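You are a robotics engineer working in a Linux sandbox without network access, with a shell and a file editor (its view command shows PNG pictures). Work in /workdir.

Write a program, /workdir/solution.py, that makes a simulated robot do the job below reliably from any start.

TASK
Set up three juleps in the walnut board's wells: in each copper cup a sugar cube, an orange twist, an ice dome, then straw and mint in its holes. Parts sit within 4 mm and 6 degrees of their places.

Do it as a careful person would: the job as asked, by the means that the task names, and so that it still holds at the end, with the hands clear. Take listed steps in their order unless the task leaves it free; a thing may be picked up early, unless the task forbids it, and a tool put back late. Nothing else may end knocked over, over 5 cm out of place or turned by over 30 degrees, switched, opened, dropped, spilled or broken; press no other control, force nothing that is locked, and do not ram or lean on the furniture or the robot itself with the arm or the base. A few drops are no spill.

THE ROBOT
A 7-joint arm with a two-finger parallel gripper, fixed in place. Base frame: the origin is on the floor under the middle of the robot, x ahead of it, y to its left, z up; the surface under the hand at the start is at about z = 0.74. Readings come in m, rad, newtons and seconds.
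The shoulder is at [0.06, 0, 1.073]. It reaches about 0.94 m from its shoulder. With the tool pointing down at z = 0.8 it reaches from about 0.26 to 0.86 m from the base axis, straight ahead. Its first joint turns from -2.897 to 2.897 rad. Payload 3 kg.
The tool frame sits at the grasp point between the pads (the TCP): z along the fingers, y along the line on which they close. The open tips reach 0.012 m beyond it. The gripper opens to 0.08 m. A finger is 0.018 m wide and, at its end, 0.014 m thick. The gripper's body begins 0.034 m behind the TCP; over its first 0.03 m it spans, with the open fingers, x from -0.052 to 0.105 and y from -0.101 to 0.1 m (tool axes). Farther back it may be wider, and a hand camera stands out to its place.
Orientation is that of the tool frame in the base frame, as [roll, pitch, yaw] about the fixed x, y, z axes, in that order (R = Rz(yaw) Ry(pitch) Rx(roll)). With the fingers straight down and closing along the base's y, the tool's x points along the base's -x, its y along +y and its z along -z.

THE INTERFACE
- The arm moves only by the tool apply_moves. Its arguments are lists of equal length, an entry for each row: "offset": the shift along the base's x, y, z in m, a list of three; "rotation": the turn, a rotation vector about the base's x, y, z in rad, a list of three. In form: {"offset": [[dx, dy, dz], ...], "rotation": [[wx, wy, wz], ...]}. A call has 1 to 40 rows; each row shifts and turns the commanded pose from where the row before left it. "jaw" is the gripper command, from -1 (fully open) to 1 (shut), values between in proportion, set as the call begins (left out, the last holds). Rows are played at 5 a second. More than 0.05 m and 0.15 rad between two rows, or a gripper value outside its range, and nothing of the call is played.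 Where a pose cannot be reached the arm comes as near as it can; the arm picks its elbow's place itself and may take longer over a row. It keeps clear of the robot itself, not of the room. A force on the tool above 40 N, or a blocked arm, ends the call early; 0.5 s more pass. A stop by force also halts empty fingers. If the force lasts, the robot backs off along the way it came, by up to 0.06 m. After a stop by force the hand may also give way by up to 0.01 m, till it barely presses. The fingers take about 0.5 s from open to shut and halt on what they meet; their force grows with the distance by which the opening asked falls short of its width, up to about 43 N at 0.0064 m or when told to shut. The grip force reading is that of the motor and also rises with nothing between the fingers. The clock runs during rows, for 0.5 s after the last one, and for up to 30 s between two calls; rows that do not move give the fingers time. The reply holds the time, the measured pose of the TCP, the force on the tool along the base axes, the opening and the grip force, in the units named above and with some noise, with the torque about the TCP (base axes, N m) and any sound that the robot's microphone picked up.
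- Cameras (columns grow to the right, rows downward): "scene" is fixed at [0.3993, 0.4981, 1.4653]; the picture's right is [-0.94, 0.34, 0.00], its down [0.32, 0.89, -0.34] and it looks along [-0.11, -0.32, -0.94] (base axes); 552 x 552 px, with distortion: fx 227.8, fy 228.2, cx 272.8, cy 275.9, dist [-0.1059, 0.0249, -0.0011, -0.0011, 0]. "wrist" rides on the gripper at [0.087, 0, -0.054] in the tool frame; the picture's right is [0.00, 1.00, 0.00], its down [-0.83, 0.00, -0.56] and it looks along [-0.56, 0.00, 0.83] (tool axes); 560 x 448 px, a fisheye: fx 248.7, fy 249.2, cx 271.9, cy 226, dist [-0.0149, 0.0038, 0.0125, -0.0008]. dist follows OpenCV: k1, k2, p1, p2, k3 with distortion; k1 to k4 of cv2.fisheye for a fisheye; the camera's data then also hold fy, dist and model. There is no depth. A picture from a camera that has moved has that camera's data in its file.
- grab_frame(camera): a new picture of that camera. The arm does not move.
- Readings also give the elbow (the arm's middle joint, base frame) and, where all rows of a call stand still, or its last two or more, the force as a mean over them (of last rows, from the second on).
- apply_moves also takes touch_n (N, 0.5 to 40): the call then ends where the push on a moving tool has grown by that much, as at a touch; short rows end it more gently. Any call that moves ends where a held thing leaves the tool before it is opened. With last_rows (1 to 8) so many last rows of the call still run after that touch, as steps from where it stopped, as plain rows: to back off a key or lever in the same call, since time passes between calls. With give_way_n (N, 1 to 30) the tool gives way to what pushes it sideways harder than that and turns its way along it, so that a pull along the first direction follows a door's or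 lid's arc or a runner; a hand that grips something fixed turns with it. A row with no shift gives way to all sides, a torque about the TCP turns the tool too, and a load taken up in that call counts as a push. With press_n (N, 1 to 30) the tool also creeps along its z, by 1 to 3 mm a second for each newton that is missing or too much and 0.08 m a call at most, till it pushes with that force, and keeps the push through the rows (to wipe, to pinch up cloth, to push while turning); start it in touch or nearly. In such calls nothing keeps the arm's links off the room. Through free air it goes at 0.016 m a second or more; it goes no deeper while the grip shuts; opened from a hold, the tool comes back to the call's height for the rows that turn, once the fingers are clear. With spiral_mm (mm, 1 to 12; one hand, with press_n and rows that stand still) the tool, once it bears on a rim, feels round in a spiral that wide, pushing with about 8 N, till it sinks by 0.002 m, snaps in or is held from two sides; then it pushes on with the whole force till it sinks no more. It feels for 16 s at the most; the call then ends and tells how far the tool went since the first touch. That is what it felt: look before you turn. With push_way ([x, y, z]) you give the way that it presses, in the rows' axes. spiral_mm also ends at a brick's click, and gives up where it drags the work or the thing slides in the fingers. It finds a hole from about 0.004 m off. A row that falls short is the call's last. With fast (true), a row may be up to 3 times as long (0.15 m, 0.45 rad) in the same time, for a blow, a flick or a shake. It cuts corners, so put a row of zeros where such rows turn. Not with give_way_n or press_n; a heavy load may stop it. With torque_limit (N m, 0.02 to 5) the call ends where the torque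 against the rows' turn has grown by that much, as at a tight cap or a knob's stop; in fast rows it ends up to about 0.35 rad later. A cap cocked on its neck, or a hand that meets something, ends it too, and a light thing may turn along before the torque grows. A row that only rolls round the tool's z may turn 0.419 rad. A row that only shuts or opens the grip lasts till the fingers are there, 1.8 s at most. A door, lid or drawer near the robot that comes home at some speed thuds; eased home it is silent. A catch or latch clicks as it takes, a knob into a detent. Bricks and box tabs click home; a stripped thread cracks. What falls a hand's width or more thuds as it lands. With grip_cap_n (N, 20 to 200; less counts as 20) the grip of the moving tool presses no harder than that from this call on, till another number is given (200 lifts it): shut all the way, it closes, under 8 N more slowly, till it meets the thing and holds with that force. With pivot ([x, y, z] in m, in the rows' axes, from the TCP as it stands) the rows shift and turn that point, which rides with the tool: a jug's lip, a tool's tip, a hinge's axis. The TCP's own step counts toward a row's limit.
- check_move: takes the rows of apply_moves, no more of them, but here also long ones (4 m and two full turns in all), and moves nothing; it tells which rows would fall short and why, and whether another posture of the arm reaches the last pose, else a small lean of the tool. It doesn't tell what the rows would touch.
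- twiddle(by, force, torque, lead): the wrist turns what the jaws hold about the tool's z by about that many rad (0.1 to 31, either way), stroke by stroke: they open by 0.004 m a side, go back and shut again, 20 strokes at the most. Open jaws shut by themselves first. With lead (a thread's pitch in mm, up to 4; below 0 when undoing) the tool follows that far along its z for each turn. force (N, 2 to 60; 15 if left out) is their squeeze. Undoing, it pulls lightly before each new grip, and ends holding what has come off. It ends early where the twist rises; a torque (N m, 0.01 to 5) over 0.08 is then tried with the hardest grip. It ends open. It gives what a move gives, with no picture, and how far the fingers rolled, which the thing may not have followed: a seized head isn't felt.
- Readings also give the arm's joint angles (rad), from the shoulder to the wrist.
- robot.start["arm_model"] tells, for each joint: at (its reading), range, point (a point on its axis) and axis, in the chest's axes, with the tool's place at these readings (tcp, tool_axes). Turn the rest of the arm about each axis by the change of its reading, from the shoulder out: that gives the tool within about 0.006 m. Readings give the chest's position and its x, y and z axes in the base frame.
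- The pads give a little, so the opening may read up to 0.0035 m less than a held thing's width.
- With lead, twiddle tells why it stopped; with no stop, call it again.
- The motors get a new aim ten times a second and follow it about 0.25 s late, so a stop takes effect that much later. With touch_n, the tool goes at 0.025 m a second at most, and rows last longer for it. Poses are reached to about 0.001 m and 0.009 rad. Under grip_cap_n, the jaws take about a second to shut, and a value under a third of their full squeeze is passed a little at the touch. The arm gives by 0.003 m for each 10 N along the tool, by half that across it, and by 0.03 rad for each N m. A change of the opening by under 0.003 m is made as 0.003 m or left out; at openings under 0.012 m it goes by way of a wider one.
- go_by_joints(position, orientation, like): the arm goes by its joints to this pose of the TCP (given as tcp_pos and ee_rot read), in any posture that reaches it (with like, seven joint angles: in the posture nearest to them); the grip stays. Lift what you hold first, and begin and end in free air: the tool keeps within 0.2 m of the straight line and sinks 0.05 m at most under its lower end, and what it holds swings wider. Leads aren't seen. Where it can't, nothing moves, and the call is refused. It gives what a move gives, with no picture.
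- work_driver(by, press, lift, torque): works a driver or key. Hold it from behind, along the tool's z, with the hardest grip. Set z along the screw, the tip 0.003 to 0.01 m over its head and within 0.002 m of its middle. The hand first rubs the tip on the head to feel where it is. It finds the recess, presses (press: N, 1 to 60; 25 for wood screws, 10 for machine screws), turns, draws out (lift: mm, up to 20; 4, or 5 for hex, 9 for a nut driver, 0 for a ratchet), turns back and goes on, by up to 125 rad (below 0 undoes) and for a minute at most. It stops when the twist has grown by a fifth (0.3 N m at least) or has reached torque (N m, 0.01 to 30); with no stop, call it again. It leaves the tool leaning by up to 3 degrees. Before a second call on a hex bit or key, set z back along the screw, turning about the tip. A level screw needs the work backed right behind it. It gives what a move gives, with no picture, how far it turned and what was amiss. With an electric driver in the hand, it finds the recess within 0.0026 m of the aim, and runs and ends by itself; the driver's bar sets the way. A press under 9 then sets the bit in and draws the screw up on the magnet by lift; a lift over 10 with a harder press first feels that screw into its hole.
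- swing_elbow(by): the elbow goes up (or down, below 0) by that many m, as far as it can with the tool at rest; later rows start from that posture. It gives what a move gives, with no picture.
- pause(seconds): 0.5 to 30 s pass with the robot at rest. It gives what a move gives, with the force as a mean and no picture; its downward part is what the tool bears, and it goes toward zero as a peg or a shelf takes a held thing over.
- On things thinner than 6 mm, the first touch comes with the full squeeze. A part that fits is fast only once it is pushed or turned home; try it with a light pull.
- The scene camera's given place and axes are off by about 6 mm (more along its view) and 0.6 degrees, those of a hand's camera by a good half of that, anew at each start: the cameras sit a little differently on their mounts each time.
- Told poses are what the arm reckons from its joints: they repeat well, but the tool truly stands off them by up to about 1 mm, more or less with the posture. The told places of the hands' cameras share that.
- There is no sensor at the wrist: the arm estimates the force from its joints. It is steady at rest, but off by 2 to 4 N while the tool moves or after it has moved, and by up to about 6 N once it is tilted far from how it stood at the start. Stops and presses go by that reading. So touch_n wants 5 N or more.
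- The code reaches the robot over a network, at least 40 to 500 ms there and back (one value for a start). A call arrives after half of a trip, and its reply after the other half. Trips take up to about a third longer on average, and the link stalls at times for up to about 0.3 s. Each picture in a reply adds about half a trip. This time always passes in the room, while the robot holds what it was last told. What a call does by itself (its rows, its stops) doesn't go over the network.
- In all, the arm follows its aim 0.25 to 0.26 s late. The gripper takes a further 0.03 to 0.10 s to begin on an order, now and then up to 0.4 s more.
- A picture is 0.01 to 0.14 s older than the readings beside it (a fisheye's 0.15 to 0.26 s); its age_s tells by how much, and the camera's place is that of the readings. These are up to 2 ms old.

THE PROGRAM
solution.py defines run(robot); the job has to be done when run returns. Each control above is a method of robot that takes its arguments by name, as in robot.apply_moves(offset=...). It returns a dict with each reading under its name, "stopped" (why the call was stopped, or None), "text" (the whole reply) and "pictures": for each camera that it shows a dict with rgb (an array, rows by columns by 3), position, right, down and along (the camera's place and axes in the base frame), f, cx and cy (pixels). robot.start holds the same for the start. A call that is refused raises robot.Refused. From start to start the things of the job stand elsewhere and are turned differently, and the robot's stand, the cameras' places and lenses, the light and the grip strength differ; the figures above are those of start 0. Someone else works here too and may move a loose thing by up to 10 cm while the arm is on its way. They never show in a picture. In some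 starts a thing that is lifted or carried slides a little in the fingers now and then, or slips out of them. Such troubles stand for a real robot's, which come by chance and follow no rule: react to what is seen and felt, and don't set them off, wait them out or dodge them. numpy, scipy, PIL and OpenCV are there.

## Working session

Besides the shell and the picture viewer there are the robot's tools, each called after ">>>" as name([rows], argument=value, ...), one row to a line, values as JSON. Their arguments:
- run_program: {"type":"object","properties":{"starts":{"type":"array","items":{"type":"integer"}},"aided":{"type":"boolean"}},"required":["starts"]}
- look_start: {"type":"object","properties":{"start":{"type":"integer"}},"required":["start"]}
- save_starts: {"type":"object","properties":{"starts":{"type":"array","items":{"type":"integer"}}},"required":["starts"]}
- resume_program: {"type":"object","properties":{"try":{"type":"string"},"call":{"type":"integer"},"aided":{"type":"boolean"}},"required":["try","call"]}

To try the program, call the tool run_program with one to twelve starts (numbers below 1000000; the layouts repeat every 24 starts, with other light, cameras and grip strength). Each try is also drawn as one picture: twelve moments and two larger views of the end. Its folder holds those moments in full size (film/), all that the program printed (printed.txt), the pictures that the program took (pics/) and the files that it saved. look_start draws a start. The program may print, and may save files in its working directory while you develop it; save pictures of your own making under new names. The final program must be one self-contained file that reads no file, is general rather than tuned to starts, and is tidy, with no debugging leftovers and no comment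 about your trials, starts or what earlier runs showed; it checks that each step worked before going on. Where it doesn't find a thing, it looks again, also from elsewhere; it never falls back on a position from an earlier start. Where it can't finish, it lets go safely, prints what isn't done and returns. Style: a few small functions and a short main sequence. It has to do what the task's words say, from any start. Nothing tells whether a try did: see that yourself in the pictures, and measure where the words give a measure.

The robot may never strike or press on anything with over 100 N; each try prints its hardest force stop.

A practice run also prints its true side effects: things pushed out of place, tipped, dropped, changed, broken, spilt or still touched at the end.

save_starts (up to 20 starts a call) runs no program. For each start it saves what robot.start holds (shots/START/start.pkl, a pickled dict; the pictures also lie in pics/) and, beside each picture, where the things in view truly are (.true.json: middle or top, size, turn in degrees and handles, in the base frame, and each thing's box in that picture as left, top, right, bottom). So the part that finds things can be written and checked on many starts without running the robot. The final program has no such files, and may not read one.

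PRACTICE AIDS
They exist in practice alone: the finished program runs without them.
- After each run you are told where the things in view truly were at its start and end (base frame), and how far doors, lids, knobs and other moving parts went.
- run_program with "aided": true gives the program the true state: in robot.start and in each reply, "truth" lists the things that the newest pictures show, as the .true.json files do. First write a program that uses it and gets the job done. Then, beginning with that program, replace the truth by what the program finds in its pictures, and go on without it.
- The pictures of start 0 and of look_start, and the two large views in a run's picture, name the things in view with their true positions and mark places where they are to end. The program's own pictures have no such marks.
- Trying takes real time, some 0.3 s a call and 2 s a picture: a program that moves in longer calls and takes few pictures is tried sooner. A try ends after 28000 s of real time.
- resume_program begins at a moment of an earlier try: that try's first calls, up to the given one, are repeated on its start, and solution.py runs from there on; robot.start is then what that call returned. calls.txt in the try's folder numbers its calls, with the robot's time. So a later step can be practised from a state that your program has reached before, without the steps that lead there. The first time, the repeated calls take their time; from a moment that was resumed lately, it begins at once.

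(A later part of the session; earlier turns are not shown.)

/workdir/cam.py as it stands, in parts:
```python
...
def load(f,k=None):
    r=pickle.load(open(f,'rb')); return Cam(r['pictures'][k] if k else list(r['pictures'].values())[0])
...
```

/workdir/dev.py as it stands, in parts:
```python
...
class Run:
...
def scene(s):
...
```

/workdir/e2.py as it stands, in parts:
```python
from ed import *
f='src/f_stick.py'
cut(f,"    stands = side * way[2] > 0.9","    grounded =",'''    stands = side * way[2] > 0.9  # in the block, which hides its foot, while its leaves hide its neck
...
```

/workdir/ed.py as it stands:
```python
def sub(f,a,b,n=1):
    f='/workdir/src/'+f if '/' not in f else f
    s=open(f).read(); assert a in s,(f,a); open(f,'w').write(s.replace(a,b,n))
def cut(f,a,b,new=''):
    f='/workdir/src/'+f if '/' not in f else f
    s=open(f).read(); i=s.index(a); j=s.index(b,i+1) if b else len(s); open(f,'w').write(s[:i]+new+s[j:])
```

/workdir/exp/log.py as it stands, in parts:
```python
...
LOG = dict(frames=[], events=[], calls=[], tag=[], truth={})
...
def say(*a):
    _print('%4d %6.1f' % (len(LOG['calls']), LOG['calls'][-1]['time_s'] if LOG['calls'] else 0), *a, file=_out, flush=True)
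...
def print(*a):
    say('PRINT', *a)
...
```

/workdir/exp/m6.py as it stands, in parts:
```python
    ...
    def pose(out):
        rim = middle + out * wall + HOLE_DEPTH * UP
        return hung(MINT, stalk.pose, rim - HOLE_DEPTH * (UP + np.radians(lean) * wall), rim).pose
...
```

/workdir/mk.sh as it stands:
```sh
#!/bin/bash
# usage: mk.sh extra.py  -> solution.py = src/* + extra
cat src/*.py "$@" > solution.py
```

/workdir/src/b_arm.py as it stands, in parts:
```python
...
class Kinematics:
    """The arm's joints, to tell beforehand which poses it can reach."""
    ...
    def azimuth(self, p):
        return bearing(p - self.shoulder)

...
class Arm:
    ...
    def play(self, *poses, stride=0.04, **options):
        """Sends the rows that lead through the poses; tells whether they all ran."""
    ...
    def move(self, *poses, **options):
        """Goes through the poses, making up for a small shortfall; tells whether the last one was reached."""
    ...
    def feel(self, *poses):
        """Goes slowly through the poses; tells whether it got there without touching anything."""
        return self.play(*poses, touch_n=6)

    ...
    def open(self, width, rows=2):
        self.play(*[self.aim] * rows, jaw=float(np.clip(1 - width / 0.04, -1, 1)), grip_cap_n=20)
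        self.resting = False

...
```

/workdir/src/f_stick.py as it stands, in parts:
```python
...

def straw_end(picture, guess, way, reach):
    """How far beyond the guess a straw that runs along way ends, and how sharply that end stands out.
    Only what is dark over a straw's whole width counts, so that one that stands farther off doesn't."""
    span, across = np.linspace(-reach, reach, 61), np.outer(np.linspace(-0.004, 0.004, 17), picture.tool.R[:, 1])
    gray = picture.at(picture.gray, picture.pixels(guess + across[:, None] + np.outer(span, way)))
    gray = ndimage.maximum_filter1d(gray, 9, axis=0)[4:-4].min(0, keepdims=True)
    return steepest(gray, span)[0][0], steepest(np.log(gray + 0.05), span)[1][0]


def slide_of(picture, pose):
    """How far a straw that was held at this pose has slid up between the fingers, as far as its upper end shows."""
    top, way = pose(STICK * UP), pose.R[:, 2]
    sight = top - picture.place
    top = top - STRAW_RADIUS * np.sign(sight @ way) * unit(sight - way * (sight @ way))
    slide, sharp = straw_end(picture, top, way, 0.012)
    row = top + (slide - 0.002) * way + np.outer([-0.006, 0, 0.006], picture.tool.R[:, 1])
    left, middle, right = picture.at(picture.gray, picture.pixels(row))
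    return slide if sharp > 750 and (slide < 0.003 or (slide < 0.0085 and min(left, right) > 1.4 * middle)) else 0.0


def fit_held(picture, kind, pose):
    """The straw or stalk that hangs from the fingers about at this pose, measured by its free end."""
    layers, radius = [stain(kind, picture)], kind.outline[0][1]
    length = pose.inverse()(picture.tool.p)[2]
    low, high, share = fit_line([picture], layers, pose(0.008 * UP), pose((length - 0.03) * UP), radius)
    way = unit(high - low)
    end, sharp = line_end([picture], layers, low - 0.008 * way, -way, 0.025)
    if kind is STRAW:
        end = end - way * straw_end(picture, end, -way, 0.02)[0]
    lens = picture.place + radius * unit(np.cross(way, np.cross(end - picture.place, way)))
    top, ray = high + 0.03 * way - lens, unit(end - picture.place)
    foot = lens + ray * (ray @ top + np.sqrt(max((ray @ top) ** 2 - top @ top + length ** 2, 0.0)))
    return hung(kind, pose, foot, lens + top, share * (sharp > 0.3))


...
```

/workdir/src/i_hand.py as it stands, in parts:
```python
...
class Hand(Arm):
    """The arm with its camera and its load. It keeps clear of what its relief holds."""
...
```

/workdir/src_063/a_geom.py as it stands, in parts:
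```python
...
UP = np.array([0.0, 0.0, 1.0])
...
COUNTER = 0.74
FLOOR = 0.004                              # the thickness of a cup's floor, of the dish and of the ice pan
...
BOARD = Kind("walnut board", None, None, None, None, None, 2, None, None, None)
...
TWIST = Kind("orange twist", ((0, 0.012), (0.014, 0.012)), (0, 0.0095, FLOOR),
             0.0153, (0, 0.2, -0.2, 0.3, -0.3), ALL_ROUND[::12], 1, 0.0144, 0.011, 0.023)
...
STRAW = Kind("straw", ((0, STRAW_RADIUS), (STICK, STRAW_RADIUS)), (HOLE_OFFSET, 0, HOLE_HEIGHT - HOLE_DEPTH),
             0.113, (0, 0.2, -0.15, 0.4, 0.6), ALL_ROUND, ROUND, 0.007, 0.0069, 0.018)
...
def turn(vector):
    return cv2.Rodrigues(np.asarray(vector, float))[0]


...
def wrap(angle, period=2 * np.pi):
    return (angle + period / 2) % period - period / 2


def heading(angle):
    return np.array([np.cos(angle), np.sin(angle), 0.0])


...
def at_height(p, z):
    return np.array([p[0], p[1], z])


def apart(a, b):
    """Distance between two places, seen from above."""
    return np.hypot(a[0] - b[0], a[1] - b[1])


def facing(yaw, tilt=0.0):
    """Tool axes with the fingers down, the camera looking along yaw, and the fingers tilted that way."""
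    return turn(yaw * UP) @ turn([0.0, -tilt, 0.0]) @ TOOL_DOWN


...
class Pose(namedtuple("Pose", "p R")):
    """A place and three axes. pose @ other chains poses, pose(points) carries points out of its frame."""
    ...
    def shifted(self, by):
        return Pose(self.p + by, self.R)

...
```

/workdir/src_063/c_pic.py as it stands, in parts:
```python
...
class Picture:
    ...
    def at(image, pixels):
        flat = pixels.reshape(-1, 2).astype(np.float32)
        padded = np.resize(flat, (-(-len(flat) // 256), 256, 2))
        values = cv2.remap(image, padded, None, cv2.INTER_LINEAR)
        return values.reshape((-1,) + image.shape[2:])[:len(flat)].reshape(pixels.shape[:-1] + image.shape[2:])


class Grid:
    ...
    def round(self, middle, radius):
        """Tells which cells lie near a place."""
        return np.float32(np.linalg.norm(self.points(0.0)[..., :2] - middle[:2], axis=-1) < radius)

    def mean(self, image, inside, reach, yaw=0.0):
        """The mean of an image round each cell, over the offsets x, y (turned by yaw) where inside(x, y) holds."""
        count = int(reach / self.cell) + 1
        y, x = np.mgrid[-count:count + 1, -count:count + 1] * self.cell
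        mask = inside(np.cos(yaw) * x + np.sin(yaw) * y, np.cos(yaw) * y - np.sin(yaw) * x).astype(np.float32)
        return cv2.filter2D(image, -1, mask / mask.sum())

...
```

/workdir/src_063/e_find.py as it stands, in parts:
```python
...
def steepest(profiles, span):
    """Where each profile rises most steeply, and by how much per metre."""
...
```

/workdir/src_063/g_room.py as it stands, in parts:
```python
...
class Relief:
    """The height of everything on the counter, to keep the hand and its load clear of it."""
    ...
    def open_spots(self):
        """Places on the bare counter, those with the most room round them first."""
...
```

View /workdir/v/a.png

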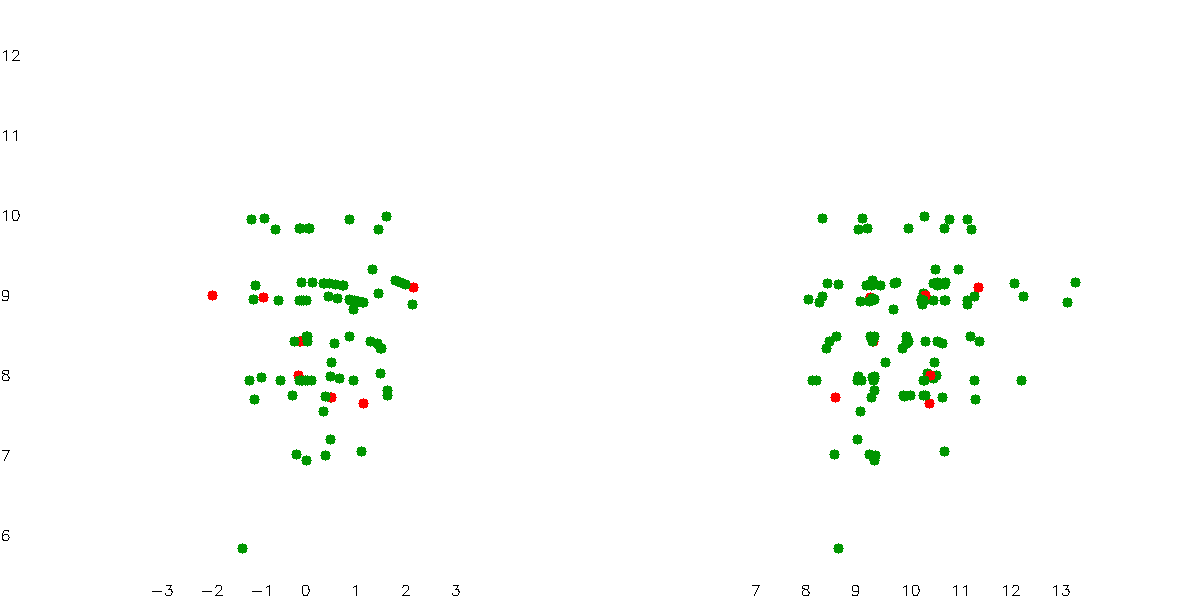

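```bash
cd /workdir; ls -t exp | head -60 | tr '\n' ' '; grep -l -i "twist" exp/*.py; sed -n 44,56p src/a_geom.py; cat exp/n3.py; python3 - <<'E'
import pickle,numpy as np
R=pickle.load(open('/tmp/tw.pkl','rb')); A=np.array([x[1:] for x in R]); bad=A[:,10]>5
for name,m in (('tilt>=1',A[:,4]>=1),('w>14.55',A[:,15]>14.55),('side-1',A[:,16]<0),('z>853.5',A[:,2]>853.5)): print(name,m.sum(),(m&bad).sum(),'else',(~m).sum(),(~m&bad).sum())
E
```

```text
n3.py n2.py n1.py m1.py log.py k1.py r1.py m6.py c1.py p1.py sv.py s5.py spiral.py d2.py m5.py s4.py l3.py s3.py s2.py m4.py h.py l2.py d1.py l1.py m3.py x.py m2.py e7.py e6.py s1.py e5.py e4.py common.py e3.py e1.py e2.py exp/d1.py
exp/d2.py
exp/e1.py
exp/e3.py
exp/k1.py
exp/log.py
exp/n1.py
exp/p1.py
CUP = Kind("copper cup", ((0, 0.026), (CUP_HEIGHT, 0.030)), (0, 0, BOARD_SIZE[2] - WELL_DEPTH),
           0.084, (0, 0.2, -0.2, 0.4, 0.6, 0.8, 1.0), ALL_ROUND, ROUND, 0.0585, 0.054, 0.072)
CUBE = Kind("sugar cube", ((0, 0.0105), (CUBE_SIDE, 0.0105)), (0, -0.009, FLOOR),
            0.0178, (0, 0.2, -0.2, 0.3, -0.3), ALL_ROUND[::6], 4, 0.0144, 0.011, 0.024)
TWIST = Kind("orange twist", ((0, 0.012), (0.014, 0.012)), (0, 0.0095, FLOOR),
             0.0153, (0, 0.2, -0.2, 0.3, -0.3), ALL_ROUND[::12], 1, 0.0144, 0.011, 0.023)
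DOME = Kind("ice dome", ((0, 0.023), (0.05, 0.026), (0.052, 0.029), (0.066, 0.026), (0.076, 0.016), (0.08, 0.003)),
            (0, 0, 0.045), 0.056, (0, 0.15, -0.15, 0.3, -0.3, 0.55, 0.8, 1.0), ALL_ROUND[1::2], 2, 0.056, 0.051, 0.068)
STRAW = Kind("straw", ((0, STRAW_RADIUS), (STICK, STRAW_RADIUS)), (HOLE_OFFSET, 0, HOLE_HEIGHT - HOLE_DEPTH),
             0.113, (0, 0.2, -0.15, 0.4, 0.6), ALL_ROUND, ROUND, 0.007, 0.0069, 0.018)
MINT = Kind("mint stalk", ((0, STEM_RADIUS), (0.098, STEM_RADIUS), (0.103, 0.012), (CROWN, 0.0155), (0.118, 0.012),
                           (STICK, 0.003)), (-HOLE_OFFSET, 0, HOLE_HEIGHT - HOLE_DEPTH),
            CROWN, (0, 0.3, 0.75, 0.9, 0.62, 1.1, 1.3, 1.45), ALL_ROUND, ROUND, 0.030, 0.026, 0.039)

VAR = [0]
def pinch_b(self):
    for width in min(self.span + 0.0025, MINT.width) + 0.0037 - 0.0031 * np.arange(5):
        self.open(width, rows=3)
        if self.width < width - 0.0015: break
        if self.squeeze > 5 and self.firmness() > 7: return True
    return False
def pinch_c(self):
    top = min(self.span + 0.0025, MINT.width) - 0.0023
    self.open(top + 0.0062, rows=3); self.open(top + 0.0031, rows=3)
    for width in top - np.arange(0, 0.0072, 0.0009):
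        self.open(width, rows=4)
        if self.width < width - 0.0015: break
        if self.squeeze > 5 and self.firmness() > 7: return True
        self.open(width + 0.003)
    return False
Hand.pinch_leaves = lambda self: (pinch_b, pinch_c)[VAR[0] % 2](self)
traced('pinch_leaves', None, Hand)
_open = Hand.open
def open_(self, width, rows=2):
    _open(self, width, rows); LOG['calls'][-1]['asked'] = width
Hand.open = open_

def _run(robot):
    hand = Hand(robot); counter = survey(hand); rng = np.random.default_rng(int(abs(counter.board.foot[0]) * 1e6))
    t0 = time.time(); out = LOG['grips'] = []; spoiled = []
    def ease(st): return counter.choose([(p, c) for p, c in crown_grasps(st) if abs(p.R[:, 1] @ st.way) < 0.2][::5], st)[0]
    stalk = None
    while time.time() - t0 < 900:
        try:
            if stalk is None or stalk not in counter.loose:
                c = [s for s in counter.lying_stalks() if all(apart(s.middle, q) > 0.05 for q in spoiled)]
                if not c: break
                stalk = min(c, key=ease)
            options = [(p, c) for p, c in crown_grasps(stalk) if abs(p.R[:, 1] @ stalk.way) > 0.5]
            options = [options[k] for k in rng.permutation(len(options))[:60]]
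            pl = counter.planner.among(counter.things(stalk)); pl.shunned = []
            pose = next((p for p, c in options if c < 2 and pl.best([(p, 0)], MINT.opening)[0] < 1.5), None)
            if pose is None: spoiled.append(stalk.middle); stalk = None; continue
            grasp = stalk.pose.inverse() @ pose
            look_closely(counter, stalk, hand.joints.split(pose)[1])
            t = true_of(stalk); axial = (t['centre'] - stalk.middle) @ stalk.way * 1e3
            if out: out[-1]['after'] = axial
            if abs(axial) > 2.5: say('SPOILED', axial); spoiled.append(stalk.middle); stalk = None; continue
            approach(hand, stalk, grasp); n = len(LOG['calls']); VAR[0] += 1
            rec = dict(var=VAR[0] % 2, before=axial, grasp=tuple(grasp), stalk=tuple(stalk.pose), off=t['centre'] - stalk.middle); out.append(rec)
            try:
                take(counter, stalk, grasp); rec['held'] = True
                here = hand.aim; hand.go(here.shifted(0.02 * UP)); hand.go(here); hand.release(); counter.refresh()
            finally:
                C = [c for c in LOG['calls'][n:] if 'pinch_leaves' in c['tag']]
                rec['seq'] = [(c['grip_width'] * 1e3, c['finger_force'], bool(c['stopped'])) for c in C]
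                rec['asked'] = [c.get('asked') for c in C]; rec['tool'] = C and (C[0]['tcp_pos'], C[0]['ee_rot'])
                say('GRIP', rec.get('held'), grasp.R[2, 1].round(2), grasp.inverse()(CROWN * UP) * 1e3, ' '.join('%.1f/%.0f%s' % (w, f, '!' * s) for w, f, s in rec['seq']))
        except Trouble as e:
            say('T', e)
            if hand.load: hand.load = None; hand.open(0.04); hand.move(hand.aim.backed(0.04))
tilt>=1 34 6 else 93 3
w>14.55 43 5 else 84 4
side-1 91 8 else 36 1
z>853.5 56 7 else 71 2
```

```bash
cd /workdir; cat exp/d2.py; head -c 1800 exp/d1.py
```

```text
np.set_printoptions(linewidth=200,suppress=True,precision=1)
def run(robot):
    a=Hand(robot); T=robot.start['truth']; rng=np.random.default_rng(int(1e4*robot.start['tcp_pos'][0])); out=open('log.txt','w')
    of=lambda n:[t for t in T if n in t['name']]
    ok=lambda c:a.joints.solve(Pose(at_height(c['centre'],0.97),facing(a.joints.azimuth(np.array(c['centre']))))) is not None
    cups=[c for c in of('julep cup') if ok(c)]
    def up(p,R): return Pose(at_height(p,0.97),R)
    for kind,name,off in ((CUBE,'cube',-0.009),(TWIST,'twist',0.0095)):
        for t,cup in zip(of(name),cups):
            c=np.array(t['centre']); yaw=np.radians(t['yaw'])+np.pi/2; az=a.joints.azimuth(c); yaw=az+wrap(yaw-az-0.5,np.pi)+0.5
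            G=Pose(at_height(c,COUNTER+FLOOR+kind.grip),facing(yaw))
            a.open(kind.opening); a.move(up(a.aim.p,a.aim.R),up(*G),G.shifted(0.02*UP))
            if not a.feel(G): print('touch',file=out); a.move(up(*a.aim)); continue
            a.open(kind.pinch); a.move(a.aim); w=a.width
            cc=np.array(cup['centre']); y2=a.joints.azimuth(cc)+0.3
            spot=cc+off*heading(y2); d=np.pi/4+np.pi/2*rng.integers(4); tilt=0.08*(kind is CUBE)
            R=turn(tilt*heading(y2+d))@facing(y2); mid=kind.grip-0.0075
            E=Pose(at_height(spot,COUNTER+CUP_HEIGHT+FINGERTIP+0.002+0.025*tilt-mid)-mid*R[:,2],R)
            a.move(up(*a.aim),up(*E),E.shifted(0.02*UP)); a.feel(E); a.rest(); at=a.pose(mid*UP); tv=turn_vector(a.pose.R@facing(y2).T)@turn(y2*UP)
            a.open(kind.width+0.005); a.move(a.aim.shifted(0.1*UP))
            a.travel(a.viewpoint(at_height(cc,0.98),y2,-0.3))
            U=[q for q in robot.grab_frame(camera='wrist')['truth'] if q['name']==t['name'] and apart(q['centre'],cc)<0.03]
            if not U: print(name,'unseen',file=out,flush=True); continue
            u=U[0]
            print(name,'w %.1f'%(w*1e3),'tv',tv*1e3,'off',(np.array(u['centre'])-at_height(at,0.7515))@turn(y2*UP)*1e3,'yaw',round(np.degrees(wrap(np.radians(u['yaw']-t['yaw'])-(y2-yaw)))),'tilt',u['tilt'],file=out,flush=True)

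import pickle,time
np.set_printoptions(linewidth=200,suppress=True,precision=1)
class Rig:
    def __init__(s,robot):
        s.robot=robot; s.a=Arm(robot); s.T={}; s.pairs=[]; s.rng=np.random.default_rng(0); s.truth=robot.start['truth']; s.out=[]
    def pic(s):
        r=s.robot.grab_frame(camera='wrist'); f=r['pictures']['wrist']; s.now=r['truth']
        C=Rotation.from_matrix(np.array([f['right'],f['down'],f['along']]).T).as_matrix()
        s.pairs.append((s.a.pose.R,C)); return C
    def fit(s):
        M=Rotation.from_matrix([T.T@C for T,C in s.pairs]).mean().as_matrix()
        d=np.array([turn_vector(T@M@C.T) for T,C in s.pairs])
        x=np.linalg.lstsq(np.vstack([np.c_[T,np.eye(3)] for T,C in s.pairs]),d.ravel(),rcond=1e-2)[0]
        s.M=M.T@turn(x[:3]); s.delta=x[3:]
    def cal(s):
        for k in range(16):
            s.a.move(Pose(np.array([0.45,0.25,1.0]),facing(-1.2+k*0.3)@turn(s.rng.uniform(-0.05,0.05,3))),); s.a.move(s.a.aim); s.pic()
        s.fit(); print('delta',s.delta*1e3,'M',turn_vector(s.M)*1e3)
    def fine(s): return s.pic()@s.M
    def level(s,R,tol,most=80):
        a=s.a; n=0; goal=Pose(a.aim.p,turn(s.delta)@R)
        for k in range(most):
            w=0.03*heading(s.rng.uniform(0,6.3))
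            a.move(Pose(goal.p,turn(w)@goal.R),goal)
            rough=turn_vector(a.pose.R@goal.R.T)[:2]
            if np.hypot(*rough)<tol+0.0012:
                n+=1; e=turn_vector(R.T@s.fine())
                if np.hypot(*e[:2])<tol: break
        return k+1,n,e*1e3
    def drop(s,kind,t,cup,off,tol):
        a=s.a; c=np.array(t['centre']); yaw=np.radians(t['yaw'])+np.pi/2
        az=a.joints.azimuth(c); yaw=az+wrap(yaw-az-0.5,np.pi)+0.5
        G=Pose(at_height(c,COUNTER+FLOOR+kind.grip),facing(yaw))
        a.open(kind.opening); a.move(Pose
```

```bash
cd /workdir; cat > t201.py <<'E'
from dev import *
for s in (72,73,106):
    d,parts=scene(s); o,n=d['o'],d['n']
    rel=Relief(d['points'],d['plain'],parts,o,heading(n)); K=Kinematics(d['start'])
    sp=[x for x in rel.open_spots()[:6] if 0.4<apart(x,K.shoulder)<0.7]
    print(s%24,[p.foot for p in parts if p.kind is BOARD],np.round(sp,3),[p.foot for p in parts if p.kind is TWIST])
for n in ('059_start144','059_start145','059_start154'):
    r=Run(n); print(r.L['start']['tcp_pos'],[(t['name'],t['centre']) for t in r.L['start']['truth'] if 'twist' in t['name'] or 'board' in t['name']])
E
python3 t201.py; cat > t202.py <<'E'
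from dev import *
import dev
new=straw_end
def old(picture, guess, way, reach):
    span = np.linspace(-reach, reach, 61)
    pixels = picture.pixels(guess + np.outer([-0.001, 0, 0.001], picture.tool.R[:, 1])[:, None] + np.outer(span, way))
    gray = picture.at(picture.gray, pixels).mean(0, keepdims=True)
    return steepest(gray, span)[0][0], steepest(np.log(gray + 0.05), span)[1][0]
A=[]
for d in sorted(glob.glob('runs/063_start*')+glob.glob('runs/059_start*')):
    r=Run(d[5:])
    for f in r.F:
        if f['load']=='straw' and f['tag'].endswith('measure_load'):
            pic=r.pic(f); pose=pic.tool@Pose(*f['held']); out=[]
            for fn in (old,new):
                dev.straw_end=fn; out.append(dev.fit_held(pic,STRAW,pose).foot)
            A.append((out[1]-out[0])@pic.tool.R*1e3)
print(len(A),np.percentile(A,[0,5,25,50,75,95,100],axis=0))
E
python3 t202.py
```

```text
0 [array([0.36, 0.5 , 0.74])] [[0.54 0.12 0.74]
 [0.38 0.3  0.74]
 [0.43 0.24 0.74]
 [0.19 0.49 0.74]
 [0.16 0.58 0.74]] [array([0.54, 0.29, 0.74]), array([0.61, 0.35, 0.74]), array([0.58, 0.32, 0.74])]
1 [array([0.35, 0.52, 0.74])] [[ 0.44  0.17  0.74]
 [-0.04  0.62  0.74]
 [ 0.35  0.35  0.74]
 [ 0.03  0.53  0.74]] [array([0.52, 0.33, 0.74]), array([0.55, 0.36, 0.74]), array([0.58, 0.4 , 0.74])]
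10 [array([0.46, 0.08, 0.74])] [[ 0.36  0.44  0.74]
 [ 0.33 -0.36  0.74]] [array([ 0.65, -0.1 ,  0.74]), array([ 0.6 , -0.1 ,  0.74]), array([ 0.55, -0.11,  0.74])]
[0.2304, 0.3809, 1.0584] [('walnut serving board', [0.359, 0.505, 0.751]), ('orange twist', [0.546, 0.284, 0.751]), ('orange twist', [0.581, 0.316, 0.751]), ('orange twist', [0.615, 0.348, 0.751])]
[0.257, 0.3904, 1.071] [('walnut serving board', [0.346, 0.516, 0.751]), ('orange twist', [0.52, 0.326, 0.751]), ('orange twist', [0.548, 0.363, 0.751]), ('orange twist', [0.577, 0.4, 0.751])]
[0.4335, 0.2179, 1.0472] [('walnut serving board', [0.461, 0.079, 0.751]), ('orange twist', [0.553, -0.109, 0.751]), ('orange twist', [0.6, -0.106, 0.751]), ('orange twist', [0.647, -0.103, 0.751])]
73 [[-0.94 -0.02 -0.01]
 [-0.8  -0.02 -0.01]
 [-0.64 -0.   -0.  ]
 [-0.51  0.   -0.  ]
 [-0.41  0.01  0.1 ]
 [-0.25  0.03  0.27]
 [-0.16  0.04  0.39]]
```

```bash
cd /workdir; cat > e3.py <<'E'
from ed import *
f='src/f_stick.py'
sub(f,"def straw_end(picture, guess, way, reach):","def straw_end(picture, guess, way, reach, width):")
sub(f,"Only what is dark over a straw's whole width counts, so that one that stands farther off doesn't.","Only what is dark over this width counts, so that a straw that stands farther off need not.")
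sub(f,"np.linspace(-0.004, 0.004, 17)","np.linspace(-width, width, 17)")
sub(f,"straw_end(picture, top, way, 0.012)","straw_end(picture, top, way, 0.012, 0.004)")
sub(f,"straw_end(picture, end, -way, 0.02)","straw_end(picture, end, -way, 0.02, 0.0015)")
E
python3 e3.py; sed -i 's/def old(picture, guess, way, reach)/def old(picture, guess, way, reach, w)/' t202.py; python3 t202.py
cat > exp/t1.py <<'E'

SPOTS = {(0.2304, 0.3809): (0.42, 0.25), (0.257, 0.3904): (0.44, 0.17), (0.4335, 0.2179): (0.36, 0.44)}
_whole = _run
def _run(robot):
    spot = SPOTS.get(tuple(robot.start['tcp_pos'][:2]))
    if not spot: return _whole(robot)
    a = Hand(robot); rng = np.random.default_rng(1); spot = np.r_[spot, COUNTER]; t0 = time.time(); out = LOG['drops'] = []
    fresh = [t for t in robot.start['truth'] if t['name'] == 'orange twist']
    def up(p, R): return Pose(at_height(p, 0.99), R)
    def aligned(t):
        az = a.joints.azimuth(np.array(t['centre'])); return az + wrap(np.radians(t['yaw']) + np.pi / 2 - az - 0.5, np.pi) + 0.5
    def jaw(width, cap, rows=2): a.play(*[a.aim] * rows, jaw=float(np.clip(1 - width / 0.04, -1, 1)), grip_cap_n=cap)
    t, far, n = fresh.pop(), True, 0
    while time.time() - t0 < 2000:
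        c = np.array(t['centre']); rel, deep = rng.integers(4), rng.integers(2)
        floor = COUNTER + FLOOR * far
        G = Pose(at_height(c, floor + TWIST.grip - 0.0016 * deep + 0.0003 * rng.normal()), facing(aligned(t)))
        a.open(TWIST.opening)
        a.move(*([up(*a.aim), up(*G)] if far else []), G.shifted(0.012 * UP))
        if not a.feel(G) and np.linalg.norm(a.pose.p - G.p) > 0.003: say('touch')
        a.open(TWIST.pinch); a.play(a.aim); z = a.pose.p[2] - floor
        E = Pose(spot + 0.008 * rng.uniform(-1, 1) * heading(rng.uniform(0, 6)) + (z + 0.093) * UP, facing(a.joints.azimuth(spot) + 0.5 + rng.uniform(-0.3, 0.3)))
        a.move(*([up(*a.aim), up(*E)] if far else []), E, E, E, E); far = False
        near = lambda T, p: min([q for q in T if q['name'] == 'orange twist'], key=lambda q: apart(np.array(q['centre']), p), default=None)
        h = near(robot.grab_frame(camera='wrist')['truth'], spot); w, f = a.width, a.squeeze
        [lambda: jaw(0.0194, 20), lambda: jaw(0.05, 20), lambda: jaw(0.06, 200), lambda: jaw(0.0165, 20)][rel]()
        a.play(a.aim.shifted(0.01 * UP)); w2 = a.width
        u = near(robot.grab_frame(camera='wrist')['truth'], spot)
        if u is None or apart(np.array(u['centre']), spot) > 0.07:
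            say('lost')
            if not fresh: break
            t, far = fresh.pop(), True; continue
        if h and h['centre'][2] > 0.8 and u['centre'][2] < 0.76:
            d = (np.array(u['centre']) - h['centre']) @ a.pose.R * 1e3
            out.append((rel, deep, z * 1e3, w * 1e3, f, t['tilt'], h['tilt'], u['tilt'], d[0], d[1], (u['yaw'] - h['yaw'] + 180) % 360 - 180, w2 * 1e3))
            say('DROP', np.array(out[-1]))
        t = u
E
./mk.sh exp/log.py exp/t1.py; python3 -c "import solution"
```

```text
73 [[-0.03 -0.   -0.01]
 [-0.02 -0.   -0.  ]
 [-0.01 -0.   -0.  ]
 [ 0.    0.   -0.  ]
 [ 0.01  0.    0.  ]
 [ 0.03  0.    0.  ]
 [ 0.06  0.    0.01]]
```

```bash
cd /workdir; python3 - <<'E'
from ed import *
f='exp/t1.py'
sub(f,"        a.move(*([up(*a.aim), up(*E)] if far else []), E, E, E, E); far = False\n","""        trip = rng.random() < 0.2
        if trip and not far: a.move(up(*a.aim), Pose(up(*E).p, turn(0.9 * UP) @ E.R), up(*E))
        a.move(*([up(*a.aim), up(*E)] if far else []), E, E, E, E); far = False; lean = a.pose.R[2, :2] * 1e3
""")
sub(f,"w2 * 1e3))","w2 * 1e3, trip, *lean, len(fresh)))")
import pickle,numpy as np
R=pickle.load(open('/tmp/tw.pkl','rb')); A=np.array([x[1:] for x in R]); bad=A[:,10]>5
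print(np.histogram((A[:,9]-A[:,1])[~bad],np.arange(-4.25,4.3,0.5))[0])
E
./mk.sh exp/log.py exp/t1.py; python3 -c "import solution"
```

```text
[ 0  0  1  0  2  1 12  4 90  3  5  0  0  0  0  0  0]
```

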